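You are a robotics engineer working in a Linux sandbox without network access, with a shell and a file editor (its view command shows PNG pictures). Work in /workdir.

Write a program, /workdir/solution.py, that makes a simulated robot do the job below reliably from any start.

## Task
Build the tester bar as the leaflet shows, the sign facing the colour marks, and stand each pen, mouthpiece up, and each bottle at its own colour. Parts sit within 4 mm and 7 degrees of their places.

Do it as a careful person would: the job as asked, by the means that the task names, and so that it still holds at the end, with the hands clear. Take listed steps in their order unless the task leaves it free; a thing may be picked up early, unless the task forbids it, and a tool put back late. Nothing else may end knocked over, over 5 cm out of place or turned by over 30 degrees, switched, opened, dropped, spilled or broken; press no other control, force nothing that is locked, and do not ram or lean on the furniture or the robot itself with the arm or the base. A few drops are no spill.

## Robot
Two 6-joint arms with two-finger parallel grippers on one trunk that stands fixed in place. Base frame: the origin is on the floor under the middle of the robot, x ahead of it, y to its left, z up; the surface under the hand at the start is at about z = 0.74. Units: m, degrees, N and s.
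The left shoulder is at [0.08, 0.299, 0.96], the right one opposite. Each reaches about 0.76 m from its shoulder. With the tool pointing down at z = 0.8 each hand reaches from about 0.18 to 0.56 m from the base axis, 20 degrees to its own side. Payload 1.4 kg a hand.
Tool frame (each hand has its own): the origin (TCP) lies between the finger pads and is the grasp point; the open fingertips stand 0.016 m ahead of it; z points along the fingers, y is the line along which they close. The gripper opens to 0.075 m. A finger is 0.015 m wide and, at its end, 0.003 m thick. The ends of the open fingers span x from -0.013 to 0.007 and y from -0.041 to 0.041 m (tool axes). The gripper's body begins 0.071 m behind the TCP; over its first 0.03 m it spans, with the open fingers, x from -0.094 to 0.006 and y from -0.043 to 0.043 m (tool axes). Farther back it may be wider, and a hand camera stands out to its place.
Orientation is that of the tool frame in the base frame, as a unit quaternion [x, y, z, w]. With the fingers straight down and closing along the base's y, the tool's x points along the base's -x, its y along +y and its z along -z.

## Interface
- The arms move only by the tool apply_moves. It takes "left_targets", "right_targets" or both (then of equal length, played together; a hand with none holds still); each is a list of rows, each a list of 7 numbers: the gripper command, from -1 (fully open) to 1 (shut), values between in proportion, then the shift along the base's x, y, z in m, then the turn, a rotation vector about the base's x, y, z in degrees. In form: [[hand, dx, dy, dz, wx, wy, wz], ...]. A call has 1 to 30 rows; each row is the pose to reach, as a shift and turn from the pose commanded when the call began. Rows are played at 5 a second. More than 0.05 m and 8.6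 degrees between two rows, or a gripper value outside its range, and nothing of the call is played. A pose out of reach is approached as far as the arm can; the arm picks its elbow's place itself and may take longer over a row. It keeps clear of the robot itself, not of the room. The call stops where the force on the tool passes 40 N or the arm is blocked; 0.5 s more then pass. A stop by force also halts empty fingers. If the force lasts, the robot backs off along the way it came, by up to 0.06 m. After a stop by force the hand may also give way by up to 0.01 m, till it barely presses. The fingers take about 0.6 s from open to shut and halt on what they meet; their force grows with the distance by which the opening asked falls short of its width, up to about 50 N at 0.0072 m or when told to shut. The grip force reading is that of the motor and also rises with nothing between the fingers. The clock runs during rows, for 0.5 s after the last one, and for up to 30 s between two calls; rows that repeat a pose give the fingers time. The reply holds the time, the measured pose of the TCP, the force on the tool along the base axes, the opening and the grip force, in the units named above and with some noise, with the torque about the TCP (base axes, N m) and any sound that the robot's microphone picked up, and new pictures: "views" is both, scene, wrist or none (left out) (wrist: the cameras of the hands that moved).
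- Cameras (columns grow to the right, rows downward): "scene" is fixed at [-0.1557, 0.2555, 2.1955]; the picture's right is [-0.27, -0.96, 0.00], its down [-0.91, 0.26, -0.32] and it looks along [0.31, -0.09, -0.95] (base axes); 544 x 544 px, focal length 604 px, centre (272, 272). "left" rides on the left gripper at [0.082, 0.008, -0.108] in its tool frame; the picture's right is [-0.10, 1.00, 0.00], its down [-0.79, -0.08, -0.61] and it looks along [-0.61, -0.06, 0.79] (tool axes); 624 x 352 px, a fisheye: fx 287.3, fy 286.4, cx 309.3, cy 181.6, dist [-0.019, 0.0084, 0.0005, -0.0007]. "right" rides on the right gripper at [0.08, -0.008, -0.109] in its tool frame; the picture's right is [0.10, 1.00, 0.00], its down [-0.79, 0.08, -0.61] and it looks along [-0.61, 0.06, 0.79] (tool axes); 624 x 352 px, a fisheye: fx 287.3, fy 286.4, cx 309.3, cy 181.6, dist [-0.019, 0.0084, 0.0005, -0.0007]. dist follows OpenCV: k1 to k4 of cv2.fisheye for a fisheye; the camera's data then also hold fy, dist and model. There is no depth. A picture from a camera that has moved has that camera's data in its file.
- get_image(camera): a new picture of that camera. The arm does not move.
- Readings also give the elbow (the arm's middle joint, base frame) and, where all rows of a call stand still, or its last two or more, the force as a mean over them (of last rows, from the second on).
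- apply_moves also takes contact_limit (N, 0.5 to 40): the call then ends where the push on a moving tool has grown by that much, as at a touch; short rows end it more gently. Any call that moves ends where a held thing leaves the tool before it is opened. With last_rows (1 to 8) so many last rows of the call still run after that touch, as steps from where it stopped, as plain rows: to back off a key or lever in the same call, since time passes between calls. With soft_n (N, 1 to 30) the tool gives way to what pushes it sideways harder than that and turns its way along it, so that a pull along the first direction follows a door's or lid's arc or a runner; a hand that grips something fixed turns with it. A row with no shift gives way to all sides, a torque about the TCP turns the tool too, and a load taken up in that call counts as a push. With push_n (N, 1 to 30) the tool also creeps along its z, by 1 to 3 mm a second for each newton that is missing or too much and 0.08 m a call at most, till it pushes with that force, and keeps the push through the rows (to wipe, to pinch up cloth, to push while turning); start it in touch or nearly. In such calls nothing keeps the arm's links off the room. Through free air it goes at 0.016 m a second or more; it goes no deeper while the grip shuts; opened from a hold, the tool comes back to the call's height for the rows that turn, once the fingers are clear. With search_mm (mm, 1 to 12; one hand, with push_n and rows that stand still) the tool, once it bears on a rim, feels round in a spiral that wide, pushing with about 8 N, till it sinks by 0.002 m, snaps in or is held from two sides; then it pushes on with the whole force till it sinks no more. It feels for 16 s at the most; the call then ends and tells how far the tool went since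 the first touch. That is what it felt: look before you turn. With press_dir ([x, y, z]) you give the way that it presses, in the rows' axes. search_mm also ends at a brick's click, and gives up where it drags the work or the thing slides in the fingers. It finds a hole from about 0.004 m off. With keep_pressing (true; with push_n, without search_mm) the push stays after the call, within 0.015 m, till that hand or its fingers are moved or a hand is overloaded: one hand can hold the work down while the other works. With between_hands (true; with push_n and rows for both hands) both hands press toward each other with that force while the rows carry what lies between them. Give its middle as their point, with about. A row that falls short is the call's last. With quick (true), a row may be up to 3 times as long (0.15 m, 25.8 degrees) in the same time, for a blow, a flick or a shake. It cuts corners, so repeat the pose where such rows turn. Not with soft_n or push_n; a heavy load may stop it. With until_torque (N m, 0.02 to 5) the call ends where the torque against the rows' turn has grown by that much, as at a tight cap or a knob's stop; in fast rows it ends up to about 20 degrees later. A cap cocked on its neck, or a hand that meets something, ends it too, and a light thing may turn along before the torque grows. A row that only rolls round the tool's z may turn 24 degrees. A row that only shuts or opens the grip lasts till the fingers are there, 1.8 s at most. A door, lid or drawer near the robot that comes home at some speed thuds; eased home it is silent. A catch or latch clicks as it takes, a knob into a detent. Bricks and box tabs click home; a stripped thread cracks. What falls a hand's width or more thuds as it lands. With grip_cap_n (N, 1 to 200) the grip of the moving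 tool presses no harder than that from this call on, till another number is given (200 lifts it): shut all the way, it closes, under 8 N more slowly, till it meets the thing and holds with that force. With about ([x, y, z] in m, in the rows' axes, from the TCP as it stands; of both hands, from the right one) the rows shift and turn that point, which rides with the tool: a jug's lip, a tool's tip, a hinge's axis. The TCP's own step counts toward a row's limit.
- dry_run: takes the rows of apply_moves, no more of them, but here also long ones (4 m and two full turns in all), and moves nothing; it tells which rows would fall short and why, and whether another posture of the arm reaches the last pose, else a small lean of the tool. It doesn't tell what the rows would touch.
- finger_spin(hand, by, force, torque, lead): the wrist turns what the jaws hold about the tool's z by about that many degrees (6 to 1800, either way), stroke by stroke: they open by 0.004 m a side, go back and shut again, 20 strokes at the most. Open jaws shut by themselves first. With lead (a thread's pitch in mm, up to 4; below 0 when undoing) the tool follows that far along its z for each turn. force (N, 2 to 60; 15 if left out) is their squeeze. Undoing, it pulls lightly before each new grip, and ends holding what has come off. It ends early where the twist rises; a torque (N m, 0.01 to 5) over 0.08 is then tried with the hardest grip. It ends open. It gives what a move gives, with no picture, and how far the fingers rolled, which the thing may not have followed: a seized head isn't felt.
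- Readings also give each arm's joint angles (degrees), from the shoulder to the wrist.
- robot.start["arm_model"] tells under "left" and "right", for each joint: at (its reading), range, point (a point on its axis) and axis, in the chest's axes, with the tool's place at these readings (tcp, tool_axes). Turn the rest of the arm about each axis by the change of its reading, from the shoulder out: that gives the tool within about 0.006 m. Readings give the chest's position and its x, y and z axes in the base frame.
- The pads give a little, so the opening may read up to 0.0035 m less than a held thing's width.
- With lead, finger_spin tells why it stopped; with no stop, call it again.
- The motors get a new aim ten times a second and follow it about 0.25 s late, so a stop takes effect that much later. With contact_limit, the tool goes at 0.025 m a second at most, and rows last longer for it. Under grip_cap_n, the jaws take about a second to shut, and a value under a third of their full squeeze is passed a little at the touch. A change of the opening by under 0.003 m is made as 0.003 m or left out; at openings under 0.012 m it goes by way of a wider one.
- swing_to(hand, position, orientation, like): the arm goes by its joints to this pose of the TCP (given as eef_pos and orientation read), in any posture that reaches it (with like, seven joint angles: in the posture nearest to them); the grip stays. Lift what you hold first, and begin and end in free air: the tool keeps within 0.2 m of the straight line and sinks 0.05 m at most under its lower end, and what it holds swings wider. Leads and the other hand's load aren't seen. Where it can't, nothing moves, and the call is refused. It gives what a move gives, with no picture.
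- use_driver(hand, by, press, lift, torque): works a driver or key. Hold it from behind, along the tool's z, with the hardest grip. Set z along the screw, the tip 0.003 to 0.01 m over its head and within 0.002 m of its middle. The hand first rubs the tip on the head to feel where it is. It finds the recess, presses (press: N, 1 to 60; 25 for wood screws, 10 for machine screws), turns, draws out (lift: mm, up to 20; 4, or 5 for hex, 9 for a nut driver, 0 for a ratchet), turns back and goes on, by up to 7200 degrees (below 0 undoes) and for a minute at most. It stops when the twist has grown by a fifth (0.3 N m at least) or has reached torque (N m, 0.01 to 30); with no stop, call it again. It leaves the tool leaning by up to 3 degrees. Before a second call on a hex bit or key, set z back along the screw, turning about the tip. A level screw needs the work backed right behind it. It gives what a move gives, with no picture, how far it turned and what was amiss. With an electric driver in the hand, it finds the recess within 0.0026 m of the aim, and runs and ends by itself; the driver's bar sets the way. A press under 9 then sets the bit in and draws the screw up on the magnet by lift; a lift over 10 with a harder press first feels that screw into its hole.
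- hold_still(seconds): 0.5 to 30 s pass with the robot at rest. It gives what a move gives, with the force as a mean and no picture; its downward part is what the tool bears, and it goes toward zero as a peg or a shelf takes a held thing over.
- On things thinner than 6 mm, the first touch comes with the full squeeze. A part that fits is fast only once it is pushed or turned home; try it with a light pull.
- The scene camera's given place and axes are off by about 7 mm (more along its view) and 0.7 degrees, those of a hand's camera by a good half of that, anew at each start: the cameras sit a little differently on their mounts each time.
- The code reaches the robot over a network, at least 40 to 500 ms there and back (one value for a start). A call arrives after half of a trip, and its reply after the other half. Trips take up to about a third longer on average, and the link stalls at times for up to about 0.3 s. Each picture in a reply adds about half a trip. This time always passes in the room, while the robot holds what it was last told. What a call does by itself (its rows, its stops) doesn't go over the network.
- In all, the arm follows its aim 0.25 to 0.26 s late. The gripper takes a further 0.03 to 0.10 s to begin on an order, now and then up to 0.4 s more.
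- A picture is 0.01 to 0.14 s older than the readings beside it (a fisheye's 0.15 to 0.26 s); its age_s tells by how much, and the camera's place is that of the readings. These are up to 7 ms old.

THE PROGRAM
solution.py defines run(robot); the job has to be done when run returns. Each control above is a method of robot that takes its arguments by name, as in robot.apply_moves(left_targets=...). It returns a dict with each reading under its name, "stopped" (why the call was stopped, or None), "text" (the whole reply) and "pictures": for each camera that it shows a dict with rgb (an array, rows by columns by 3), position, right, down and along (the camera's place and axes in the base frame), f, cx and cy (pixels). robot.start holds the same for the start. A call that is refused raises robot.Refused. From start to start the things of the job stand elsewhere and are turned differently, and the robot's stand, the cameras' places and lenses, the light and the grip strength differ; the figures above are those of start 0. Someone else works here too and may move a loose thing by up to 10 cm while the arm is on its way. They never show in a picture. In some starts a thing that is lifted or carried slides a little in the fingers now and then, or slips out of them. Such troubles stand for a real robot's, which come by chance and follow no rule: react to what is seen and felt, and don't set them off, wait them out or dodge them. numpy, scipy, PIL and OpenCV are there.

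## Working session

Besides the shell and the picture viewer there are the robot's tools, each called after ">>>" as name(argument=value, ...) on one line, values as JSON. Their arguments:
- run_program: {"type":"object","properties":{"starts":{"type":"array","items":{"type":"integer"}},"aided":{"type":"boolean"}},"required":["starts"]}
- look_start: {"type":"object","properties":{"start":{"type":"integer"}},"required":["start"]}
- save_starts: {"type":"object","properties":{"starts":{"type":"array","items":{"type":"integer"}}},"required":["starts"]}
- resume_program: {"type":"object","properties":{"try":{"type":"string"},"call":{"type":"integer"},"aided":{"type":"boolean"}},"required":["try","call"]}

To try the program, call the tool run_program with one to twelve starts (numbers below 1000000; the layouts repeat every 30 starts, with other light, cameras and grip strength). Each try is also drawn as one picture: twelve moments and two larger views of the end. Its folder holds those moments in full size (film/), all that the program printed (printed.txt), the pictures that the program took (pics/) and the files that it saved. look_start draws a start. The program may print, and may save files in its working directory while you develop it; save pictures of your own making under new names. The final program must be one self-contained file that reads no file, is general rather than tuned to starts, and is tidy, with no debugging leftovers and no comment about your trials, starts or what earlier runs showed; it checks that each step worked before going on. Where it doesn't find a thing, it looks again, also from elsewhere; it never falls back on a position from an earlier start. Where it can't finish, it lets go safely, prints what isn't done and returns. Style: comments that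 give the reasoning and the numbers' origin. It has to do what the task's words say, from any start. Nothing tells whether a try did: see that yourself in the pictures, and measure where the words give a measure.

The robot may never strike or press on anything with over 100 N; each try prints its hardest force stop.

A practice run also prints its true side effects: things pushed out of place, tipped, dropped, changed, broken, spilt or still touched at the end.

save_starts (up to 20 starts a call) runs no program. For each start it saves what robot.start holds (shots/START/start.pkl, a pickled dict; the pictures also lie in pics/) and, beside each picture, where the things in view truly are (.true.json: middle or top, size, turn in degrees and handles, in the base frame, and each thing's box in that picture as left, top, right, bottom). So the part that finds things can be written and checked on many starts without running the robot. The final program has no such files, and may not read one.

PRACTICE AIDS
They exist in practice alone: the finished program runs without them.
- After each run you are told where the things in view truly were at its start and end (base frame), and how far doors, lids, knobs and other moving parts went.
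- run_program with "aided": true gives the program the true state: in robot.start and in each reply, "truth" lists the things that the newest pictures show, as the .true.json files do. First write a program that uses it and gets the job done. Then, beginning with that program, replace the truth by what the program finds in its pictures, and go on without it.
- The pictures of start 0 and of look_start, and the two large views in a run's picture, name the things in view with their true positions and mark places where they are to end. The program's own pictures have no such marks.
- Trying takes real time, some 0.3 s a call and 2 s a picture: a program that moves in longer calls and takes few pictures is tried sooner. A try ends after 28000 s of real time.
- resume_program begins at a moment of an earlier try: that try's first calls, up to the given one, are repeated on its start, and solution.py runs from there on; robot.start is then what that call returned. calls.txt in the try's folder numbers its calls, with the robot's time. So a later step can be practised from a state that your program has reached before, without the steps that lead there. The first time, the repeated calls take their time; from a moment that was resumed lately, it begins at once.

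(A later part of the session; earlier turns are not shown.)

```bash
cd /workdir && sed -n 900,1370p solution.py
```

```text
        results = [max((scan(fine, apply(world, root.centre)[:2], yaw + k, (grid, grid), grid / 4, 3.3 * rays) for k in turns),
                       key=first)[:2]
                   for _, world, yaw in sorted(found, key=lambda result: -result[0])[:count + 4]]
        root.local = kept
        return sorted(results, key=lambda result: -result[0])[:count]


# ---------------------------------------------------------------- the things on the table

MATCH = 0.45  # a thing's template scores 0.55 or more on the thing, and below 0.4 on the rest of the room
PITCHES = {"base": PITCH, "shelf rest": PITCH, "pen block": 45}  # of the things that repeat themselves along their length
# How parts can stand or lie on the table. A flat sign is too wide for the fingers, so it is not sought.
RESTS = {"bottle": [np.eye(4), shift(z=BOTTLE_RADIUS * MM) @ turn("x", -90)], "pen": [shift(z=PEN_RADIUS * MM) @ turn("x", -90)],
         "shelf": [np.eye(4)], "side panel": [shift(z=3 * MM) @ turn("y", angle) for angle in (-90, 90)], "sign": []}


def is_fallen(thing, world):
    """Whether a thing in that pose on the table is a part that has fallen; only bottles belong there, upright."""
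    return thing.name in RESTS and (thing.name != "bottle" or tilt_of(world) > 45)


def on_table(root, mm, degrees):
    """Uncertainty of a thing on the table, and the frame in which it holds. A fallen part may lean on something."""
    if root.fallen:
        return spread(mm, degrees), shift(*root.middle)
    return spread((mm, mm, 0.1), (0.03, 0.03, 0 if root.name == "bottle" else degrees)), root.world


def label(part):
    return f"{part.colour} {part.name}" if part.colour else part.name


class Bench(Belief):
    """The job's things. Those that stand on the table are roots; the parts hang on their stands."""

    def __init__(self):
        super().__init__()
        # The scene camera's error (7 mm, and 0.7 degrees over 1.4 m) shifts all that it sees alike.
        # So the camera and the things hang on one frame, and a closer look at one corrects them all.
        self.table = self.add(Node("table", None, shift(0.4, 0.1, TABLE_Z)), spread((20, 20, 0.5), (0, 0, 1)))
        self.roots = []
        self.leaflet = self.root("leaflet", leaflet_shape())
        self.base = self.root("base", base_shape())
        # The stands' holes are 12 mm deep or more and leave the parts a play of some 2 degrees.
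        stand = self.root("panel block", block_shape(120, 76, 18))
        self.panels = [self.part("side panel", stand, (x, 0, 6), panel_shape(), spread((0.5, 0.5, 0.1), (0.2, 1.2, 0.3)))
                       for x in (-30, 30)]
        stand = self.root("shelf rest", rest_shape())
        self.shelf = self.part("shelf", stand, (0, 0, 14), shelf_shape(), spread((1.5, 1.5, 0.1), (0.03, 0.03, 1)))
        stand = self.root("sign block", block_shape(120, 50, 18))
        self.sign = self.part("sign", stand, (0, 0, 6), sign_shape(), spread((1, 0.5, 0.1), (2, 0.1, 0.3)))
        stand = self.root("pen block", block_shape(220, 48, 27))
        self.pens = [self.part("pen", stand, (45 * k, 0, 6), pen_shape(), spread((0.5, 0.5, 0.1), (1, 1, 0)))
                     for k in range(-2, 3)]
        self.bottles = [self.root("bottle", bottle_shape(colour)) for colour in COLOURS.values()]
        for bottle, name in zip(self.bottles, COLOURS):
            bottle.colour = name

    def root(self, name, solids):
        node = self.add(Node(name, self.table, solids=solids), np.zeros(6))
        height, most = {"base": (BASE_HEIGHT * MM, 180), "bottle": (0, 0)}.get(name, (0, 48))
        node.rests = [(flat(0, 0, -90, height), most)]  # facing the robot, or turned by up to so many degrees
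        node.lost = True
        self.roots.append(node)
        return node

    def part(self, name, stand, place, solids, sigma):
        return self.add(Node(name, stand, shift(*np.array(place) * MM), solids), sigma)

    def lose(self, thing):
        """Note that a thing is not where it was thought to be. If it is a part, it may have fallen."""
        if thing.name in RESTS:
            thing.rests = [(rest, 180 * is_fallen(thing, rest)) for rest in RESTS[thing.name]]
        if thing not in self.roots:
            self.roots.append(thing)
        thing.parent, thing.lost = self.table, True

    def stand(self, root, world, mm, degrees):
        root.fallen = is_fallen(root, world)
        self.hang(root, self.table, world, np.zeros(6))
        self.loosen(root, *on_table(root, mm, degrees))
        root.lost = False

    def standing(self):
        return [root for root in self.roots if root.parent is self.table and not root.lost]

    def sweep(self, picture, middle, reach):
        """Search a picture for the lost things. Returns those that it places."""
        def best_place(root):
            found, beyond = [(0, None)], (0.12 * (root is self.leaflet), 0)  # it stands behind the things to be reached
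            for root.local, most in root.rests:
                found += self.search(picture, root, np.add(middle, beyond), reach, np.arange(-most, most + 1, 12))
            return max(found, key=first)

        def place(root):
            score, world = best_place(root)
            if score > (0 if root is self.leaflet else MATCH):  # that only counts as an obstacle, so its best match will do
                self.stand(root, world, 5, 2.5)

        # Large things go first, as they hide false matches. One bottle may pass for another, so the surest come next
        # and the brown one last: its dull pattern suits them all.
        lost = [root for root in self.roots if root.lost]
        for root in lost:
            if root not in self.bottles:
                place(root)
        for bottle in sorted((root for root in lost if root in self.bottles),
                             key=lambda root: 1 if root.colour == "brown" else -best_place(root)[0]):
            place(bottle)
        return [root for root in lost if not root.lost and root is not self.leaflet]

    def measure_table(self, picture):
        """Take the table's extent as the hull of the things on it and of the even colour round them."""
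        feet = np.vstack([apply(root.world, root.corners) for root in self.standing()])
        grid = np.stack(np.meshgrid(np.arange(0.1, 0.62, 0.01), np.arange(-0.6, 0.8, 0.01), [TABLE_Z]), -1)[:, :, 0]
        self.edges = ConvexHull(feet[:, :2]).equations
        among, seen = self.over_table(grid[..., :2]) > 0, tones(sample(picture.smooth, picture.pixels(grid)))
        alike = (np.abs(seen - np.median(seen[among], 0)) < (0.4, 0.07, 0.07)).all(-1)
        _, patches = cv2.connectedComponents(cv2.morphologyEx(alike.astype(np.uint8), cv2.MORPH_OPEN, np.ones((3, 3))))
        top = np.isin(patches, patches[among]) & (patches > 0)
        self.edges = ConvexHull(np.vstack([feet, grid[top]])[:, :2]).equations

    def over_table(self, points):
        """How far points lie inside the table's edge."""
        return -(points @ self.edges[:, :2].T + self.edges[:, 2]).max(-1)


# ---------------------------------------------------------------- one arm

# Both were measured: the first by pressing on the table, the second in steps of 0.1 degrees.
STIFFNESS = np.array([80, 80, 80, 10, 10, 10]) * DEG  # N m per degree
FRICTION = np.array([0.15, 0.72, 0.5, 0.35, 0.25, 0.27])  # degrees by which a moving joint trails its aim
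# By how much the cameras find the joints off their readings: lastingly, and from posture to posture.
OFFSET, PLAY = np.array([2, 0.8, 0.8, 2.5, 1.5, 2.5]) * DEG, 0.15 * DEG
FULL_OPENING, FINGERTIP = 0.075, 0.016

# Spheres round the links: the joint's index, the middle in its frame, the radius.
LINKS = ([(1, (0, 0, z), radius) for z, radius in ((0, 0.06), (0.09, 0.05), (0.18, 0.05), (0.264, 0.05))]
         + [(2, (x, 0, 0.06), 0.045) for x in (0.0, 0.06, 0.12, 0.18, 0.245)]
         + [(3, (x, 0, z), 0.038) for x, z in ((0, -0.04), (0.07, -0.074))]
         + [(6, (x, 0, z), 0.018) for x, z in ((0.01, -0.115), (0.035, -0.115), (0.06, -0.115), (0.082, -0.113))])
ELBOW, WRIST = 4, 9  # how many of the spheres come before these
PALM_SKIN, FINGER_SKIN = skin(palm_shape(), 14), skin(finger_shape(1), 7)


class Arm:
    """Moves one arm to true poses, in spite of the offsets, sag and friction of its joints."""

    def __init__(self, rig, side):
        self.rig, self.side, bench, start = rig, side, rig.bench, rig.robot.start
        self.joints = bench.add(Joints(side), np.r_[OFFSET, [PLAY] * 6])
        self.palm = bench.add(Node("palm", self.joints, solids=palm_shape()))
        self.fingers = {sign: bench.add(Node("finger", self.palm, solids=finger_shape(sign))) for sign in (-1, 1)}
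        self.links = [bench.add(Node("link", solids=[solid])) for solid in link_shapes()]
        self.held = self.plan = None
        self.calibrated = False
        self.read(start)
        mount = inverse(self.tool) @ camera_pose(start["pictures"][side])
        self.camera = bench.add(Node("camera", self.joints, mount), spread(4, 0.5))
        self.aim, self.grip = self.joints.readings, FULL_OPENING
        self.sag = np.zeros(6)

    @property
    def tool(self):
        return self.joints.world

    @property
    def load(self):
        """Points on the held part, in the tool's frame."""
        return self.held and apply(self.held.local, self.held.skin)

    @property
    def bereft(self):
        """Whether the fingers have closed on the place of the part that they held."""
        return self.held and self.width < kind_of(self.held).width / 2

    def read(self, reply):
        # The angles come rounded to 0.1 degrees; the tool's position tells some of the lost digits.
        q = np.delete(reply[self.side + "_joint angles"], 2)
        position = forward(self.side, q)[:3, 3]
        J = tool_jacobian(self.side, q, position)[:3] * DEG
        q += J.T @ np.linalg.solve(J @ J.T + (0.1 * MM / 0.03) ** 2 * np.eye(3), reply[self.side + "_eef_pos"] - position)
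        keep = np.exp(-np.abs(q - self.joints.readings) / 6)  # the play is another after some degrees
        self.rig.bench.fade(self.joints.slots[6:], keep, PLAY)
        self.joints.errors = self.joints.errors * np.r_[np.ones(6), keep]
        self.joints.read(q)
        for link, frame in zip(self.links, link_frames(self.side, self.joints.angles)[1:]):
            link.local = frame
        self.width = reply[self.side + "_grip_width"]
        for sign, finger in self.fingers.items():
            finger.local = shift(y=sign * (self.width + MM) / 2)  # the gap is 1 mm wider than it reads

    def solve(self, T):
        return solve_joints(self.side, T)

    def spheres(self, q, opening, load=None):
        """Middles and radii that cover the arm in a posture, with the points of a load."""
        frames = link_frames(self.side, q)
        finger = FINGER_SKIN + [0, opening / 2, 0]
        points = np.vstack([PALM_SKIN, finger, finger * [1, -1, 1]] + ([] if load is None else [load]))
        return (np.vstack([[apply(frames[k], middle) for k, middle, _ in LINKS], apply(frames[6], points)]),
                np.r_[[radius for _, _, radius in LINKS], np.zeros(len(points))])

    def send(self, aims, pace=1.0, rest=1, **options):
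        """Play a line of joint aims."""
        poses, aims = [], np.clip(aims, JOINT_MIN - STRETCH + 0.5, JOINT_MAX - 0.5)
        for a, b in zip([self.aim, *aims], aims):
            # At full pace a row is half as long as the longest allowed.
            distance, angle = apart(forward(self.side, a), forward(self.side, b))
            rows = int(max(distance / 0.025, angle / 5, np.abs(b - a).max() / 5) / pace) + 1
            poses += [a + (b - a) * (k + 1) / rows for k in range(rows)]
        poses += [poses[-1]] * rest
        for chunk in np.array_split(poses, (len(poses) + 29) // 30):
            origin = forward(self.side, self.aim)
            rows = [[1 - 2 * self.grip / FULL_OPENING, *(T[:3, 3] - origin[:3, 3]), *rotation_vector(T @ inverse(origin)) / DEG]
                    for T in (forward(self.side, q) for q in chunk)]
            reply = self.rig.call("apply_moves", **{self.side + "_targets": np.array(rows).tolist()}, **options)
            self.aim = chunk[-1]
            if reply["stopped"] or "hand out of reach" in reply["text"]:
                self.renew_aim()
                raise Trouble(f"the {self.side} arm stopped: {reply['stopped'] or 'a row fell short'}")
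            if self.bereft:
                raise Trouble(f"the {self.side} hand is empty")

    def renew_aim(self):
        """Rows count from the last command, which is unknown after a stop; a swing to the present pose renews it."""
        self.aim = self.joints.readings  # near enough, should the swing be refused
        aim = self.aim + self.sag
        T = forward(self.side, aim)
        with contextlib.suppress(Trouble):
            self.rig.call("swing_to", hand=self.side, position=T[:3, 3].tolist(), like=np.insert(aim, 2, 0).tolist(),
                          orientation=Rotation.from_matrix(T[:3, :3]).as_quat().tolist())
            self.aim = aim

    def follow(self, postures, pace=1.0):
        """Go through true postures in free air. Each joint's aim leads by its sag and its friction."""
        aims, aim, at = [], self.aim, self.joints.readings
        for posture in postures:
            wanted = posture - self.joints.offsets
            moves = np.abs(wanted - at) > 0.05
            aim = np.where(moves, wanted + self.sag + np.sign(wanted - at) * FRICTION, aim)
            at = np.where(moves, wanted, at)
            aims.append(aim)
        self.send(aims, pace)
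        self.sag += 0.35 * np.clip(at - self.joints.readings, -0.8, 0.8)  # a part only, as joints stick and slip

    def line(self, T, pace=0.4):
        """Take the tool straight to a pose."""
        distance, angle = apart(self.tool, T)
        steps = int(max(distance / 0.012, angle / 4)) + 1
        postures = self.solve(np.array([blend(self.tool, T, (k + 1) / steps) for k in range(steps)]))
        if joint_room(postures[-1]) < -4:
            raise Trouble("a pose is out of reach")
        self.follow(postures, pace)

    def creep(self, points, goals):
        """Bring points of the tool a short way to their goals by the stiff joints, which make the smaller jumps."""
        q, here = self.joints.angles, apply(self.tool, points)
        weights = np.array([1, 1, 1, 0, 0, 1 if np.ptp(points, axis=0).max() > 0.03 else 0])
        J = np.vstack([tool_jacobian(self.side, q, point)[:3] for point in here]) * DEG * weights
        self.follow([q + np.linalg.solve(J.T @ J + (0.2 * MM) ** 2 * np.eye(6), J.T @ (goals - here).ravel())], 0.25)

    def settle(self, T, points=np.zeros((1, 3)), tolerance=1.5 * MM):
        """Go to a pose and bring points of the tool as near to their places as the sticking joints allow."""
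        for tries in range(7):
            distance, angle = apart(self.tool, T)
            if distance > 10 * MM and tries >= 3:
                self.relax()
                raise Trouble(f"something holds the {self.side} hand back")
            if distance > 8 * MM or angle > 1:
                self.line(T)
            elif np.linalg.norm((apply(T, points) - apply(self.tool, points)) * (1, 1, 0.6), axis=1).max() > tolerance:
                self.creep(points, apply(T, points))
            else:
                break

    def press(self, T, point, force, pace=0.25):
        """Go toward a pose, at which a point of the tool is to press down with a force.

        The wrist is eight times softer than the arm, so each joint's aim leads by its own share."""
        q = self.solve(T)
        lead = -force * tool_jacobian(self.side, q, apply(T, point))[2] / STIFFNESS
        self.send([q - self.joints.offsets + self.sag + lead + FRICTION * np.tanh((q - self.joints.angles + lead / 2) / 0.2)], pace)

    def relax(self):
        """Stop pressing on whatever the hand touches."""
        self.send([self.joints.readings + self.sag])

        self.grip = opening
        self.send([self.aim], rest=0)


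# ---------------------------------------------------------------- the robot as a whole

# The plate under the shoulders and the mast, as dry runs tell them; the robot stops its arms some 15 mm short of them.
BODY = [box((-400, 160), span(0, 400), (600, 860), DARK), box((-400, -35), span(0, 60), (600, 1800), DARK)]
ROOMY = 25 * MM  # clearance on the way: twice what the arm strays from its line
SURE = 0.72  # with so many of its edges shown, a thing is not sought elsewhere


class Rig:
    """Both arms, their cameras and what they have seen."""

    def __init__(self, robot):
        self.robot, self.bench = robot, Bench()
        self.arms = [Arm(self, side) for side in SIDES]
        self.hands = [self.bench.add(Node("plate", None, shift(0.015, 0, 0.01), BODY[:1]))]  # ahead by the scene camera's error
        self.hands += [body for arm in self.arms for body in self.bench.family(arm.palm) + arm.links]
        table = self.bench.table
        self.overhead = Node("camera", table, inverse(table.world) @ camera_pose(robot.start["pictures"]["scene"]))

    def call(self, name, **arguments):
        try:
            reply = getattr(self.robot, name)(**arguments)
        except self.robot.Refused as refusal:
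            raise Trouble(f"the robot refused a move: {refusal}") from refusal
        for arm in self.arms:
            arm.read(reply)
        return reply

    def other(self, arm):
        return self.arms[1 - self.arms.index(arm)]

    # ------------------------------------------------------------ room to move

    def obstacles(self, ignore=()):
        """The things on the table, each as its middle, its radius, its inverse pose and its hull."""
        return [(body.middle, body.radius, inverse(body.world), body.hull)
                for body in self.bench.bodies() if self.bench.table in body.lineage() and body not in ignore]

    def clearance(self, arm, q, opening, obstacles, load=None, floor=TABLE_Z, body=11 * MM):
        """Distance, up to 60 mm, of an arm in a posture from the obstacles, the table and, less a margin, the robot's body.

        The hand may come 15 mm nearer to its own upper arm, as that distance is known better."""
        points, radii = arm.spheres(q, opening, load)
        as_read = apply(forward(arm.side, q - arm.joints.offsets) @ inverse(forward(arm.side, q)), points[ELBOW:])
        least = min([0.06, (points[:, 2] - radii).min() - floor,
                     (cdist(points[:ELBOW], points[WRIST:]) - radii[:ELBOW, None] - radii[WRIST:]).min() + 15 * MM]
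                    + [(solid.distance(as_read) - radii[ELBOW:]).min() - body for solid in BODY])
        for centre, radius, view, hull in obstacles:
            near = np.sum((points - centre) ** 2, 1) < (radius + least + radii) ** 2
            if near.any():
                least = min(least, (hull.distance(apply(view, points[near])) - radii[near]).min())
        return least

    def gap(self, arm, q, other_q):
        """Distance between one arm in a posture and the other arm in its own, less what the robot itself keeps."""
        (a, ra), (b, rb) = (one.spheres(posture, one.grip, one.load) for one, posture in ((arm, q), (self.other(arm), other_q)))
        some_a, some_b = ((r > 0) | (np.arange(len(r)) % 8 == 0) for r in (ra, rb))
        return (cdist(a[some_a], b[some_b]) - ra[some_a, None] - rb[some_b]).min() - 32 * MM

    def route(self, arm, goal, detours=0):
        """The first of ever higher ways to a posture, or of so many random detours, that is roomy, else the roomiest.

        Returns the room that it has to spare, and its postures."""
        def climb(q, height, radius):
            """Postures straight up and in. The last is held for a moment, as the trailing arm would cut the corner."""
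            T = forward(arm.side, q)
            out = np.r_[T[:2, 3] - shoulder(arm.side)[:2], 0]
            move = [0, 0, max(height - T[2, 3], 0)] - out * max(1 - radius / np.linalg.norm(out), 0)
            poses = np.array([shift(*part * move) @ T for part in (0.25, 0.5, 0.75, 1, 1, 1)])
            return list(np.clip(arm.solve(poses), JOINT_MIN + 4, JOINT_MAX - 4))

        def room(q):
            """The robot watches over its body itself, so that needs less; it is not to outweigh the things."""
            return np.array([self.clearance(arm, q, arm.grip, obstacles, arm.load, body=-3 * MM), self.gap(arm, q, other)])

        def spare(way, to_beat):
            least = 1.0
            for a, b in zip([start, *way], way):
                for q in np.linspace(a, b, int(np.ceil(np.abs((b - a) * [1, 1, 1, 0.6, 0.6, 0.3]).sum() / 3.5)) + 1)[1:]:
                    # Near its ends a way cannot have much more room than the ends have.
                    here = forward(arm.side, q)[:3, 3]
                    need = np.min([0.8 * end - 2 * MM + 0.15 * np.linalg.norm(here - at) for at, end in ends], 0)
                    least = min(least, *room(q) - np.minimum(need, ROOMY))
                    if least < to_beat:
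                        return least
            return least

        start, obstacles, other = arm.joints.angles, self.obstacles(), self.other(arm).joints.angles
        ends = [(forward(arm.side, q)[:3, 3], room(q)) for q in (start, goal)]
        best = spare([goal], -1), [goal]
        vias, via_spare = np.linspace(start, goal, 4)[1:3], best[0]
        for lift in (0.88, 0.6), (0.93, 0.55), (0.98, 0.5), (0.98, 0.4), (1.03, 0.42), (1.08, 0.35), (1.05, 0.27):
            if best[0] < 0:
                way = [*climb(start, *lift), *climb(goal, *lift)[::-1], goal]
                best = max(best, (spare(way, best[0]), way), key=first)
        for _ in range(detours):
            if best[0] < 0:
                noise = self.bench.random.normal(0, 9, 6) + self.bench.random.normal(0, 6, (2, 6))
                way = [*np.repeat(np.clip(vias + noise, JOINT_MIN + 4, JOINT_MAX - 4), 3, 0), goal]
                via_spare, vias = max((via_spare, vias), (spare(way, via_spare), np.array(way[:6:3])), key=first)
                best = max(best, (via_spare, [*np.repeat(vias, 3, 0), goal]), key=first)
        return best

    def travel(self, arm, goal):
        """Go to a posture on a clear way; the other arm makes room if it has to."""
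        spare, way = self.route(arm, goal)
        other = self.other(arm)
        if spare < 0 or self.gap(arm, goal, other.joints.angles) < 2 * ROOMY:
            self.park(other)
            spare, way = self.route(arm, goal, 200)
        if spare < -0.5 * ROOMY:
            raise Trouble(f"the {arm.side} arm finds no clear way")
        arm.follow(way)
        miss = apart(arm.tool, forward(arm.side, goal))[0]
        if miss > 0.02:  # twice what sag and friction account for
            arm.relax()
            arm.line(shift(z=0.03) @ arm.tool)
            raise Trouble(f"something holds the {arm.side} hand back")

    def park(self, arm, outward=15):
        """Draw an arm in, above all things, and turn it outward."""
        yaw = SIDES[arm.side] * outward
        goal = arm.solve(hand(apply(flat(*shoulder(arm.side)[:2], yaw), (0.24, 0, 1.02)), yaw, 10))
        if np.abs(goal - arm.joints.angles).max() > 5:
            arm.follow(self.route(arm, goal, 200)[1])

    def in_sight(self, eye, target, middles, radii):
        """Whether the line from a camera to a point passes some spheres by, but for its last 4 cm."""
        line = target - eye
        along = np.clip((middles - eye) @ unit(line), 0, np.linalg.norm(line) - 0.04)
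        return (np.linalg.norm(middles - eye - np.outer(along, unit(line)), axis=1) - radii).min() > 6 * MM

    def viewpoints(self, arm, target, distance, toward, busy=()):
        """Postures from which the hand's camera sees a point, best first.

        Best is at that distance, along one of those headings and 45 degrees down. The other arm may be in any
        busy posture. The lens is so wide that the hand may point past the target, which often makes room."""
        ranges = np.array([(-100, 100), (15, 65), (-60, 60), (-42, 42), (13, 25), (0.9, 2.4)])
        yaw, down, roll, skew, gaze, far = self.bench.random.uniform(*ranges.T, (5000, 6)).T
        yaw += heading(arm.side, target)
        sight = Rotation.from_euler("ZYX", np.c_[yaw, down, roll], degrees=True)
        poses = np.tile(np.eye(4), (len(yaw), 1, 1))
        # The line of sight leans from the tool's z toward the fingers by gaze, so that it passes beyond their tips.
        poses[:, :3, :3] = (sight * Rotation.from_euler("ZY", np.c_[skew, gaze - 90], degrees=True)).as_matrix() @ DOWN[:3, :3]
        eyes = target - sight.apply((distance, 0, 0)) * far[:, None]
        poses[:, :3, 3] = eyes - poses[:, :3, :3] @ arm.camera.local[:3, 3]
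        postures, aside = arm.solve(poses), np.abs(wrap(yaw[:, None] - np.ravel(toward))).min(1)
        costs = strain(postures) + 2.5 * far + (aside / 35) ** 2 + ((down - 45) / 25) ** 2 + (skew / 35) ** 2 + ((gaze - 22) / 12) ** 2
        obstacles, other = self.obstacles(), self.other(arm)
        things = [body for body in self.bench.bodies() if self.bench.table in body.lineage()]
        screens = [other.spheres(posture, other.width) for posture in busy[1:3]]
        order = np.argsort(costs)[:np.isfinite(costs).sum()]
        for q, eye in zip(postures[order], eyes[order]):
            if (all(self.in_sight(eye, target, *screen) for screen in screens)
                    and self.clearance(arm, q, arm.grip, obstacles, arm.load) > 1.5 * ROOMY
                    and all(self.gap(arm, q, posture) > ROOMY for posture in busy)
                    and cast(things, eye, unit(target - eye)[None])[0][0] > np.linalg.norm(target - eye) - 0.025
                    and self.in_sight(eye, target, *[a[:WRIST] for a in arm.spheres(q, 0)])):
                yield q

    def face(self, arm, target, distance, toward):
        """Bring a hand's camera to one of the best viewpoints. Returns whether that worked."""
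        for q in itertools.islice(self.viewpoints(arm, target, distance, toward), 4):
            with contextlib.suppress(Trouble):
                self.travel(arm, q)
                return True
        return False

    # ------------------------------------------------------------ seeing

    def picture(self, arm=None):
        """A new picture of a hand's camera or, with no arm, of the scene camera."""
        name = arm.side if arm else "scene"
        picture = Picture(self.robot.get_image(camera=name)["pictures"][name], arm.camera if arm else self.overhead)
        if arm and not arm.calibrated and not arm.held:
            self.calibrate(arm, picture)
        return picture

    def locate(self, picture, root, slack=None, frame=None, gain=0.04):
```

```bash
cd /workdir && sed -n 1370,1830p solution.py
```

```text
    def locate(self, picture, root, slack=None, frame=None, gain=0.04):
        """Fit a thing, with all that hangs on it, to a picture. Returns the share of its edges that it shows.

        It is tried where it is believed to be, and moved within some slack if that gains enough edges."""
        bench = self.bench
        family = bench.family(root)
        best = bench.fit(picture, family)
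        if best[0][None] < 0.94 - gain:
            tight = bench.covariance.copy()
            if slack is not None:
                bench.loosen(root, slack, frame)
            step = bench.align(picture, root, self.hands)
            moved = best if step is None else bench.fit(picture, family, step)
            best = moved if moved[0][None] > best[0][None] + gain else best
            bench.covariance = tight
        self.shares = best[0]
        if self.shares[None] >= SHOWN:
            bench.accept(*best[1:])
        return self.shares[None]

    def borne_out(self, picture, thing):
        """Whether a picture's colours speak against a thing's being 8 mm off. Over an empty place the votes are near 0."""
        moves = [shift(*8 * MM * np.array(way) @ thing.world[:3, :3]) for way in ((1, 0, 0), (-1, 0, 0), (0, 1, 0), (0, -1, 0))]
        return np.mean([self.bench.vote(picture, thing, move, self.hands) for move in moves]) < -0.28

    def calibrate(self, arm, picture):
        """Tell how a camera sits from the fingers in its picture, if both can be made out there.

        A fit can lock on to one finger alone, so it is begun from all over the camera's range of error."""
        bench, fits = self.bench, []
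        for offset in itertools.product((-4, 0, 4), (-4, 0, 4), (-10, -5, 0, 5, 10)):
            step = np.zeros(len(bench.covariance))
            step[arm.camera.slots[:3]] = np.array(offset) * MM
            fits.append(bench.fit(picture, list(arm.fingers.values()), step))
        shares, *best = max(fits, key=lambda fit: fit[0][None])
        arm.calibrated = all(shares[finger] >= 0.65 for finger in arm.fingers.values())
        if arm.calibrated:
            bench.accept(*best)

    def in_view(self, picture, root):
        """Whether a picture should show enough of a thing's edges to place it by."""
        return len(Edges(picture, self.bench.bodies(), self.bench.family(root)).owner) >= 30

    def edge_on(self, picture, part):
        """Whether a picture shows a plate within 20 degrees of edge-on, which tells little of where it is."""
        size = np.ptp(part.corners, axis=0)
        toward = unit(apply(inverse(part.world), picture.camera.world[:3, 3]) - part.centre)
        return size.min() < 8 * MM and abs(toward[size.argmin()]) < 0.35

    def find(self, picture, root):
        """Place a thing that stands on the table, even if someone has moved it. Returns whether that worked."""
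        bench = self.bench
        bench.loosen(root, *on_table(root, 0.5, 0.2))
        for part in bench.family(root)[1:]:  # parts rattle in their holes
            bench.loosen(part, spread((0.2, 0.2, 0.05), (0.2, 0.2, 0.05)))
        before = bench.snapshot()
        share = self.locate(picture, root, *on_table(root, 8, 4))
        best, shares = bench.snapshot(), self.shares

        def try_at(world, gain):
            nonlocal best, share, shares
            bench.recall(before)
            bench.stand(root, world, 5, 2.5)
            better = self.locate(picture, root) > max(share + gain, SHOWN)
            if better:
                best, share, shares = bench.snapshot(), self.shares[None], self.shares
            bench.recall(best)
            return better

        if share < SURE:
            yaws = [0] if root.name == "bottle" and not root.fallen else np.arange(-48, 49, 12)
            for score, world in bench.search(picture, root, root.middle[:2], (0.115, 0.115), yaws, 2):
                if score > MATCH:
                    try_at(world, 0.08)
        # A row of holes or pens shows most of its edges even when it is taken to lie some places off.
        for move in [shift(k * PITCHES[root.name] * MM) for k in (-1, 1) if root.name in PITCHES]:
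            while bench.vote(picture, root, move, self.hands) > 0.25 and try_at(root.world @ move, -0.1):
                pass
        self.shares = shares
        if share >= SHOWN and root.name in RESTS and not self.borne_out(picture, root):  # a lone part's few edges may fit by chance
            bench.recall(before)
            return False
        return share >= SHOWN

    def look_at(self, root, arm, picture=None, aside=0):
        """Place a thing with a hand's camera: from where it is and, failing that, from elsewhere."""
        if picture and self.find(picture, root):
            return picture
        family = self.bench.family(root)
        target = np.mean([body.middle for body in family], 0)
        for turn_ in (0, 40, -40):
            if self.face(arm, target, 0.27, heading(arm.side, target) + aside + turn_):
                picture = self.picture(arm)
                if self.find(picture, root):
                    return picture
        self.bench.lose(root)
        raise Trouble(f"the {label(root)} is not where it was")


# ---------------------------------------------------------------- ways to handle each kind of part

# Heights from the base's top, as the cameras see them. Parts come to rest on its rims 1 mm above that.
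SLOT_FLOOR, PEN_FLOOR, BOTTLE_FLOOR, RIM = -13.5, -5.0, -9.5, 1.0
SHELF_LEVEL, FORK = SLOT_FLOOR + PANEL_BODY, PANEL_TOP - PANEL_BODY
HOVER_UP, HOVER_BACK = 0.012, 0.022  # a carried part stops this far over its first gate, and drawn back along the fingers


class Kind:
    """How a kind of part is gripped and brought to its seat. Lengths are given in mm.

    Gates are the heights over the seat at which the part has to enter something; ends are its
    points that do so; sides are the headings, in the seat's frame, along which it is best watched."""

    def __init__(self, width, opening, grasps, gates, sides, lift=None, ends=((0, 0, 0),), spins=(0,), seat_spins=(0,), tips=(0,)):
        self.width, self.opening, self.sides = width * MM, opening * MM, np.array(sides)
        self.gates, self.ends = np.array(gates) * MM, np.array(ends) * MM
        self.grasps = [hand(np.array(point) * MM, yaw, pitch) @ shift(z=0 if lift else -FINGERTIP) for _, point, yaw, pitch in grasps]
        self.picks, self.puts = list(itertools.product(spins, tips)), seat_spins
        self.pick_costs = np.array([[grasp[0] + tip / 6 for _, tip in self.picks] for grasp in grasps])
        self.put_costs = np.array([(min(abs(spin), 180 - spin) / 20) ** 2 for spin in self.puts])
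        self.pick_poses = np.array([[self.pick_way(grasp, *pick, lift) for pick in self.picks] for grasp in self.grasps])
        self.homes = np.array([[[turn("z", spin) @ grasp @ shift(z=-back) for back in (HOVER_BACK, 0, 0, 0.05)]
                                for spin in self.puts] for grasp in self.grasps])

    @staticmethod
    def pick_way(grasp, spin, tip, lift):
        """Tool poses in the part's frame: standing off, near the part, at it, holding it, having drawn it out.

        A sign beyond the upright hand's reach is tipped toward the robot, about its block's front edge."""
        edge = shift(0, -25 * MM, -6 * MM)
        tipped = edge @ turn("x", tip) @ inverse(edge)
        entry = pose((tipped @ grasp)[:3, :3], grasp[:3, 3])
        drawn = tipped @ shift(z=lift * MM) @ grasp if lift else entry @ shift(z=-0.04)
        return turn("z", spin) @ np.array([entry @ shift(z=-0.08), entry @ shift(z=-0.03), entry, tipped @ grasp, drawn])

    def put_poses(self, seat, grasp=slice(None)):
        """Tool poses for each spin at a seat: hovering, at the first gate, home, withdrawn."""
        return np.array([shift(z=height) for height in (self.gates[0] + HOVER_UP, self.gates[0], 0, 0)]) @ seat @ self.homes[grasp]


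LONG = [(-SLOT_X, 0, 0), (SLOT_X, 0, 0)]
ROUND = dict(sides=(120, 150, 60, 30), seat_spins=(0, -10, 10, -22, 22))
SEATS = {"side panel": dict(gates=[RIM - SLOT_FLOOR], sides=(0, 180), ends=[(0, -30, 0), (0, 30, 0)]),
         "shelf": dict(gates=[TAB_TOP - PANEL_BODY], sides=(90, -90), ends=LONG, seat_spins=(0, 180)),
         "sign": dict(gates=[FORK + NOTCH, FORK, NOTCH], sides=(90, -90), ends=LONG),
         "pen": dict(gates=[SHELF_LEVEL + 6 - PEN_FLOOR, RIM - PEN_FLOOR], **ROUND),
         "bottle": dict(gates=[RIM - BOTTLE_FLOOR], **ROUND)}

# A grasp is its cost, the TCP in the part's frame, and the hand's heading and pitch there. The heights
# keep the fingertips clear of the base (panel), the table (shelf), the shelf (pen) and the bottle's shoulder.
# A bottle is taken by its cap, as the fingers' wide roots then pass over the pen behind it. Pitched
# farther along the shelf or the sign, the gripper's body or the camera would come down on it. The lifts
# exceed the stands' holes by 20 mm, as a stretched arm falls short; a tipped block clings to the sign for 20 mm more.
KINDS = {
    "side panel": Kind(6, 26, [((pitch / 45) ** 2, (0, -4, 46), yaw, pitch) for yaw in (90, -90) for pitch in (0, 15, 30, 45)],
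                       lift=35, **SEATS["side panel"]),
    "shelf": Kind(42, 62, [((pitch / 35) ** 2, (0, 0, 6.5), 0, pitch) for pitch in (0, 15, 30, -12, -24)],
                  lift=30, spins=(0, 180), **SEATS["shelf"]),
    "sign": Kind(4, 26, [((pitch / 35) ** 2, (0, 0, 78), yaw, pitch) for yaw in (0, 180) for pitch in (-22, -11, 0, 15, 30, 38)],
                 lift=55, tips=range(0, 31, 3), **SEATS["sign"]),
    "pen": Kind(14, 32, [(((pitch - 30) / 22) ** 2, (0, 0, 95), 90, pitch) for pitch in range(25, 66, 5)],
                lift=45, spins=range(0, 360, 12), **SEATS["pen"]),
    "bottle": Kind(14.6, 30, [(((pitch - 40) / 20) ** 2, (0, -max(pitch - 26, 0) / 6, 62.5), 90, pitch) for pitch in (32, 40, 48, -20)],
                   lift=30, spins=range(0, 360, 12), **SEATS["bottle"]),
}

# A fallen part is taken with the fingertips, whose place is given here, just over the table. The hand leans toward
# the part's foot by the 33 degrees that its body allows, so that it is short of level once the part is upright.
# The other slants only serve to lay the part down again where it can be taken that way.
SLANTS = ([(0, 1, 57), (0.5, 1, 65), (1, 1, 75)] + [(2, 1, pitch) for pitch in (90, 105, 120, 135)]
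          + [(2, -1, -pitch) for pitch in (45, 60, 75, 90, 105, 120)])
FALLEN_KINDS = {
    "side panel": Kind(60, 75, [(cost, (0, 0, 40), yaw + 90 * side, pitch) for cost, side, pitch in SLANTS
                                for yaw in (90, -90) if 60 <= abs(pitch) <= 120], **SEATS["side panel"]),
    "shelf": Kind(42, 62, [((pitch / 35) ** 2, (0, 0, 1 + abs(pitch) / 20), 0, pitch) for pitch in (0, 15, 30, -15)],
                  spins=(0, 180), **SEATS["shelf"]),
    "pen": Kind(14, 32, [(cost, (0, 3.5, 88), 90 * side, pitch) for cost, side, pitch in SLANTS], **SEATS["pen"]),
    "bottle": Kind(14.6, 30, [(cost, (0, 5, 51), 90 * side, pitch) for cost, side, pitch in SLANTS], **SEATS["bottle"]),
}


def kind_of(part):
    return (FALLEN_KINDS if part.fallen else KINDS)[part.name]


Plan = collections.namedtuple("Plan", "cost arm grasp pick put")
NO_PLAN = Plan(np.inf, None, 0, 0, 0)

# The base is too wide for the fingers. They go 5 mm into two bottle holes, or into one and before the front edge.
# Each grip is the opening before and the width after shutting, the tool's pose, and a cost.
BASE_GRIPS = [(np.array(widths) * MM, hand(np.array([x, y, -5]) * MM, yaw + flip, pitch) @ shift(z=-FINGERTIP), cost + (pitch - 15) ** 2 / 900)
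              for xs, y, yaw, widths, cost in (((-40, 0, 40), BOTTLE_ROW, 90, (75, 60), 0),
                                               ((-80, -40, 0, 40, 80), -52, 0, (36, 18), 0.5))
              for x in xs for flip in (0, 180) for pitch in (0, 18, 36)]


class Planner(Rig):
    """Chooses the arm and the grasp for each part, and where the base is to lie for all of them."""

    def __init__(self, robot):
        super().__init__(robot)
        self.shunned = collections.Counter()  # extra cost of the grasps that went wrong

    def seat(self, part):
        """The part's place in the base's frame, as the leaflet shows it."""
        if part.name == "side panel":
            place = (SLOT_X * (2 * self.bench.panels.index(part) - 1), SLOT_Y, SLOT_FLOOR)
        elif part.name == "shelf":
            place = (0, SLOT_Y + TAB_Y, SHELF_LEVEL)
        elif part.name == "sign":
            place = (0, SLOT_Y + FORK_Y, SHELF_LEVEL - NOTCH)
        else:
            row = (PEN_ROW, PEN_FLOOR) if part.name == "pen" else (BOTTLE_ROW, BOTTLE_FLOOR)
            place = (PITCH * (list(COLOURS).index(part.colour) - 2), *row)
        return shift(*np.array(place) * MM)

    def penalty(self, arm, postures, opening, obstacles):
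        """Cost of passing near things; some grasps are meant to come within 4 mm of the table."""
        least = min(self.clearance(arm, q, opening, obstacles, floor=TABLE_Z - 0.01) for q in postures)
        return np.inf if least < 2.5 * MM else max(0, 1 - least / (14 * MM)) ** 2 * 5

    def picks(self, part):
        """Postures and costs of taking a part, by arm, grasp and pick. A part in hand keeps its grasp."""
        kind = kind_of(part)
        postures = np.array([arm.solve(part.world @ kind.pick_poses) for arm in self.arms])
        costs = strain(postures).max(-1) + kind.pick_costs
        for k, arm in enumerate(self.arms):
            costs[k] += np.array([self.shunned[part, arm, grasp] for grasp in range(len(kind.grasps))])[:, None]
            if arm.held is part:
                costs[:], costs[k, arm.plan.grasp, 0] = np.inf, 0
                break
            if arm.held:
                costs[k] = np.inf
        return postures, costs

    def choose(self, part, seat=None):
        """The cheapest way to take a part and, given a seat, to bring it there. Room is only checked for the favourites."""
        kind = kind_of(part)
        obstacles = self.obstacles([part] + [part.parent] * (part.parent is not self.bench.base))
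        pick_postures, pick_costs = self.picks(part)
        put_postures = np.array([arm.solve(kind.put_poses(part.world if seat is None else seat)) for arm in self.arms])
        put_costs = strain(put_postures).max(-1) + kind.put_costs
        if seat is not None and tilt_of(seat) > 45:  # a part that is laid down cannot be spun about its length
            put_costs[..., 1:] = np.inf
        postures, costs, checked = (pick_postures, put_postures), (pick_costs, put_costs), set()
        if any(arm.held is part for arm in self.arms):
            checked.update((0, *index) for index in np.ndindex(pick_costs.shape))
        if seat is None:
            put_costs[:] = 0
            checked.update((1, *index) for index in np.ndindex(put_costs.shape))
        while True:
            total = pick_costs.min(-1) + put_costs.min(-1)
            k, grasp = np.unravel_index(total.argmin(), total.shape)
            if total[k, grasp] == np.inf:
                return NO_PLAN
            best = [(stage, k, grasp, costs[stage][k, grasp].argmin()) for stage in (0, 1)]
            if checked.issuperset(best):
                return Plan(total[k, grasp], self.arms[k], grasp, best[0][3], best[1][3])
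            stage, *index = next(option for option in best if option not in checked)
            costs[stage][tuple(index)] += self.penalty(self.arms[k], postures[stage][tuple(index)], kind.opening, obstacles)
            checked.add((stage, *index))

    def rehearse(self, parts, base_pose, skip=()):
        """Cost of bringing these parts to the base if it lay there, and some bottles stood elsewhere."""
        base = self.bench.base
        kept = [(node, (node.parent, node.local, node.lost)) for node in [base, *parts, *skip]]
        base.local, total = inverse(base.parent.world) @ base_pose, 0.0
        for bottle in skip:
            bottle.lost = True
        for part in parts:
            if part not in skip and not part.lost and not part.fallen and total < np.inf:
                total += self.choose(part, base_pose @ self.seat(part)).cost
                part.parent, part.local = base, self.seat(part)
        for node, state in kept:
            node.parent, node.local, node.lost = state
        return total

    def outline(self, root):
        """Points round a thing's shadow on the table."""
        corners = np.vstack([apply(body.world, body.corners)[:, :2] for body in self.bench.family(root)])
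        corners = corners[ConvexHull(corners).vertices]
        return np.vstack([np.linspace(a, b, int(np.linalg.norm(b - a) / 0.01) + 1, endpoint=False)
                          for a, b in zip(corners, np.roll(corners, -1, 0))])

    @staticmethod
    def base_gaps(poses, points):
        """Distances of points on the table from the base's outline, for each of its poses."""
        local = (points - poses[:, None, :2, 3]) @ poses[:, :2, :2]
        beyond = np.abs(local) - (0.13, 0.06)
        return np.linalg.norm(np.maximum(beyond, 0), axis=-1) + np.minimum(beyond.max(-1), 0)

    def plan_slide(self, parts):
        """The poses through which to slide the base to a good place, and the bottles that are in its way."""
        bench, now = self.bench, self.bench.base.world
        axes = [c + 0.015 * np.arange(min((low - c) // 0.015, 0), max((high - c) // 0.015, 0) + 1)
                for c, low, high in zip(now[:2, 3], (0.27, -0.08), (0.54, 0.36))] + [yaw_of(now) + np.arange(0, 360, 7.5)]
        poses = np.array([flat(*place, now[2, 3]) for place in itertools.product(*axes)])
        start = np.abs(poses - now).sum((1, 2)).argmin()
        standing = [root for root in bench.standing() if root is not bench.base]
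        bottles = [root for root in standing if root.name == "bottle" and not root.fallen]
        points = np.vstack([self.outline(root) for root in standing if root not in bottles])
        # A bottle that only the steep grasp can take has to be stood elsewhere first, wherever the base goes.
        awkward = [bottle for bottle in bottles if self.choose(bottle).cost > 9]
        bottles = [bottle for bottle in bottles if bottle not in awkward]
        gap = np.concatenate([self.base_gaps(some, points).min(1) for some in np.array_split(poses, 60)])
        bottle_gaps = self.base_gaps(poses, np.reshape([bottle.world[:2, 3] for bottle in bottles], (-1, 2))) - BOTTLE_RADIUS * MM
        # The dragged base strays by about a centimetre. Its middle has to stay well on the table.
        free = (gap > min(6 * MM, gap[start] - MM)) & (bench.over_table(poses[:, :2, 3]) > min(0.05, bench.over_table(now[:2, 3]) - MM))
        toll = 1 + 12 * np.maximum(1 - gap / 0.02, 0) ** 2 + 2 * (bottle_gaps < 0.02).sum(1)
        grid = np.arange(len(poses)).reshape([len(axis) for axis in axes])
        links = []
        for step in itertools.product((-1, 0, 1), repeat=3):
            inner = tuple(slice(max(k, 0), n + min(k, 0)) for k, n in zip(step[:2], grid.shape))
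            a, b = grid[inner].ravel(), np.roll(grid, step, (0, 1, 2))[inner].ravel()
            links.append(np.c_[a, b, np.linalg.norm(step) * (toll[a] + toll[b]) / 2][free[a] & free[b] & (a != b)])
        a, b, length = np.vstack(links).T
        lengths, before = dijkstra(coo_matrix((length, (a.astype(int), b.astype(int))), (len(poses),) * 2),
                                   indices=start, return_predecessors=True)
        # Where it is to stay, all of its holes have to be over the table, and the marks toward the robot.
        holes = poses @ np.array([[x, y, 0, 1] for x in (-0.11, 0.11) for y in (-0.03, 0.04)]).T
        goals = np.flatnonzero((lengths < np.inf) & (poses[:, 0, 1] > 0) & (poses[:, 0, 3] < 0.5)
                               & (bench.over_table(holes[:, :2].transpose(0, 2, 1)).min(1) > 0))
        costs = 0.06 * lengths[goals] + 1.5 * (bottle_gaps[goals] < 0.035).sum(1) + 3 * np.maximum(1 - gap[goals] / 0.03, 0)
        for part in [part for part in parts if part not in awkward and not part.lost and not part.fallen]:
            kind, seats = kind_of(part), poses[goals] @ self.seat(part)
            cheapest = np.full(len(goals), np.inf)
            for arm, picks in zip(self.arms, self.picks(part)[1].min(-1)):
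                for grasp in np.flatnonzero(picks < picks.min() + 2):
                    q = arm.solve(kind.put_poses(seats[:, None, None], grasp)[:, :, ::2])
                    cheapest = np.minimum(cheapest, picks[grasp] + (strain(q).max(-1) + kind.put_costs).min(1))
            goals, costs = goals[cheapest < np.inf], (costs + cheapest)[cheapest < np.inf]
        # So far only reach was weighed; the best of these places are rehearsed with all that stands around.
        tried, options = [], []
        for goal in goals[np.argsort(costs)]:
            if len(options) == 3 or len(tried) == 40:
                break
            if any(np.all(np.less(apart(poses[goal], other), (0.025, 10))) for other in tried):
                continue
            tried.append(poses[goal])
            way = [goal]
            while way[0] != start:
                way.insert(0, before[way[0]])
            blocking = awkward + [bottle for bottle, gaps in zip(bottles, bottle_gaps[way].T)
                                  if len(way) > 1 and (gaps.min() < min(0.016, gaps[0] - MM) or gaps[-1] < 0.025)]
            cost = self.rehearse(parts, poses[goal], blocking) + 0.06 * lengths[goal] + 2.5 * len(blocking)
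            if cost < np.inf:
                options.append((cost, poses[way], blocking))
        if not options:
            raise Trouble("there is no place for the base from which all parts can be reached")
        return min(options, key=first)[1:]

    def plan_stroke(self, way):
        """The grip that takes the base farthest along its way: the arm, the widths, the grip, the poses."""
        obstacles, options = self.obstacles([self.bench.base]), []
        for arm, (widths, grip, cost) in itertools.product([arm for arm in self.arms if not arm.held], BASE_GRIPS):
            q = arm.solve(np.r_[[way[0] @ shift(z=0.045) @ grip], way @ grip])
            good = np.cumprod((joint_room(q) > 6) & (np.abs(q[:, 4] - 90) < 40)).sum()
            if good > 2:
                options.append((good - 2 * cost - 2 * strain(q[:good]).mean(), good, arm, widths, grip, q))
        best = (-np.inf,)
        for merit, good, arm, widths, grip, q in sorted(options, key=lambda option: -option[0]):
            if merit > best[0]:
                # What stands on the base rides along, so it only counts at the first pose.
                clear = next((k for k in range(good) if self.clearance(
                    arm, q[k], widths[0], obstacles if k < 2 else self.obstacles(self.bench.family(self.bench.base))) < 6 * MM), good)
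                if clear > 2 and merit - good + clear > best[0]:
                    best = (merit - good + clear, arm, widths, grip, way[:clear - 1])
        if len(best) == 1:
            raise Trouble("no hand can get a hold of the base")
        return best[1:]


# ---------------------------------------------------------------- the job

GRIPPED = spread((1, 0.4, 1), (0.4, 0.7, 0.4))  # in the tool's frame: the pads fix all but their own plane
SLIDING = spread((5, 0.3, 5), (0.5, 7, 0.5))
ASTRAY = spread((4, 4, 6), (4, 4, 2))  # of a part that has missed its seat
CLEAR_GAIN = 0.13  # a wrong pose can win some edges by chance, but hardly so large a share
WHOLE_TABLE = (0.47, 0.13), (0.32, 0.65)  # the middle and the reach of a search, wider than the hands reach
OVERVIEWS = [("right", 10), ("right", 45), ("left", 25), ("left", -20)]  # headings that together cover the table


class Seating:
    """Lowers a held part to a place in a thing's frame, through the gates on the way.

    The joints stick and jump by about a millimetre, and the chamfers catch 1.4 mm. So at each gate the
    part is aimed by picture and touched down, and lifted and aimed again if it does not enter."""

    def __init__(self, job, arm, root, place):
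        self.job, self.arm, self.root, self.place = job, arm, root, place
        self.part, self.kind, self.watcher = arm.held, kind_of(arm.held), None

    @property
    def ends(self):
        """The points that have to enter, in the tool's frame."""
        return apply(self.part.local, self.kind.ends)

    def sway(self, height):
        """How far the parts that guide this one at a height have moved sideways from their own seats."""
        bench, seat = self.job.bench, self.job.seat
        if self.part in (bench.shelf, bench.sign):
            guides = [(panel, (0, 0, PANEL_BODY * MM)) for panel in bench.panels]
        elif self.part in bench.pens and height > 0.03:
            guides = [(bench.shelf, (self.place[0, 3], 0, 0))]
        else:
            return np.zeros(3)
        shifts = [apply(guide.world, point) - apply(bench.base.world @ seat(guide), point) for guide, point in guides]
        return np.clip(np.mean(shifts, 0), -2 * MM, 2 * MM) * (1, 1, 0)

    def goal(self, height=0.0):
        return shift(*self.sway(height) + (0, 0, height)) @ self.root.world @ self.place

    def tool(self, height):
        return self.goal(height) @ inverse(self.part.local)

    def misses(self, height=0.0):
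        return apply(self.part.world, self.kind.ends) - apply(self.goal(height), self.kind.ends)

    def through(self, gate):
        return self.misses(gate)[:, 2].max() < -2.8 * MM  # deeper than a chamfer

    def observe(self, watched=True):
        """Place the thing that is to take the part, and then the part in the fingers, anew."""
        job, arm, root = self.job, self.arm, self.root
        pictures = [job.picture(eye) for eye in (watched and self.watcher, arm) if eye]
        if root is not job.bench.table and not any([job.find(picture, root) for picture in pictures]):
            job.bench.lose(root)
            raise Trouble(f"the {root.name} is not where it was")
        job.bench.loosen(self.part, 0.2 * GRIPPED, arm.tool)
        pictures = [picture for picture in pictures[:-1] if job.in_view(picture, self.part)] + pictures[-1:]
        before, fits = job.bench.snapshot(), []
        for slack in (SLIDING, 2.5 * SLIDING):
            job.bench.recall(before)
            shares = np.nan_to_num([job.locate(picture, self.part, None if job.edge_on(picture, self.part) else slack,
                                               arm.tool, CLEAR_GAIN) for picture in pictures])
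            fits.append((shares, job.bench.snapshot()))
            if shares[0] >= SHOWN:
                break
        shares, best = max(fits, key=lambda fit: fit[0].sum())  # a true slide suits both pictures
        job.bench.recall(best)
        if max(shares) < SHOWN:
            raise Trouble(f"the {label(self.part)} cannot be made out in the fingers")

    def enter(self, gate):
        """Bring the part through one gate."""
        arm = self.arm
        for attempt in range(12):
            # From the third try on the aim spirals outward, in case the pictures mislead by a little.
            aside = 0.3 * MM * max(attempt - 1, 0) * np.array([np.cos(2.4 * attempt), np.sin(2.4 * attempt), 0])
            for look in range(3):
                arm.settle(shift(*aside) @ self.tool(gate + 3.5 * MM), self.ends, MM)
                self.observe(look == 0)
                if np.linalg.norm((self.misses(gate) - aside)[:, :2], axis=1).max() < 1.2 * MM:
                    break
            if np.linalg.norm(self.misses(gate), axis=1).max() > 0.014:
                raise Trouble(f"the {label(self.part)} or the {self.root.name} has moved")
            arm.creep(self.ends, apply(self.goal(gate - 4 * MM), self.kind.ends) + aside)
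            if not self.through(gate) and np.linalg.norm(self.misses(gate)[:, :2], axis=1).max() < 4 * MM:
                # 2 N work a part off a chamfer, and are too little to push the base away.
                arm.press(shift(z=-3 * MM - self.misses(gate)[:, 2].max()) @ arm.tool, self.ends.mean(0), 2, 1)
            if self.through(gate):
```

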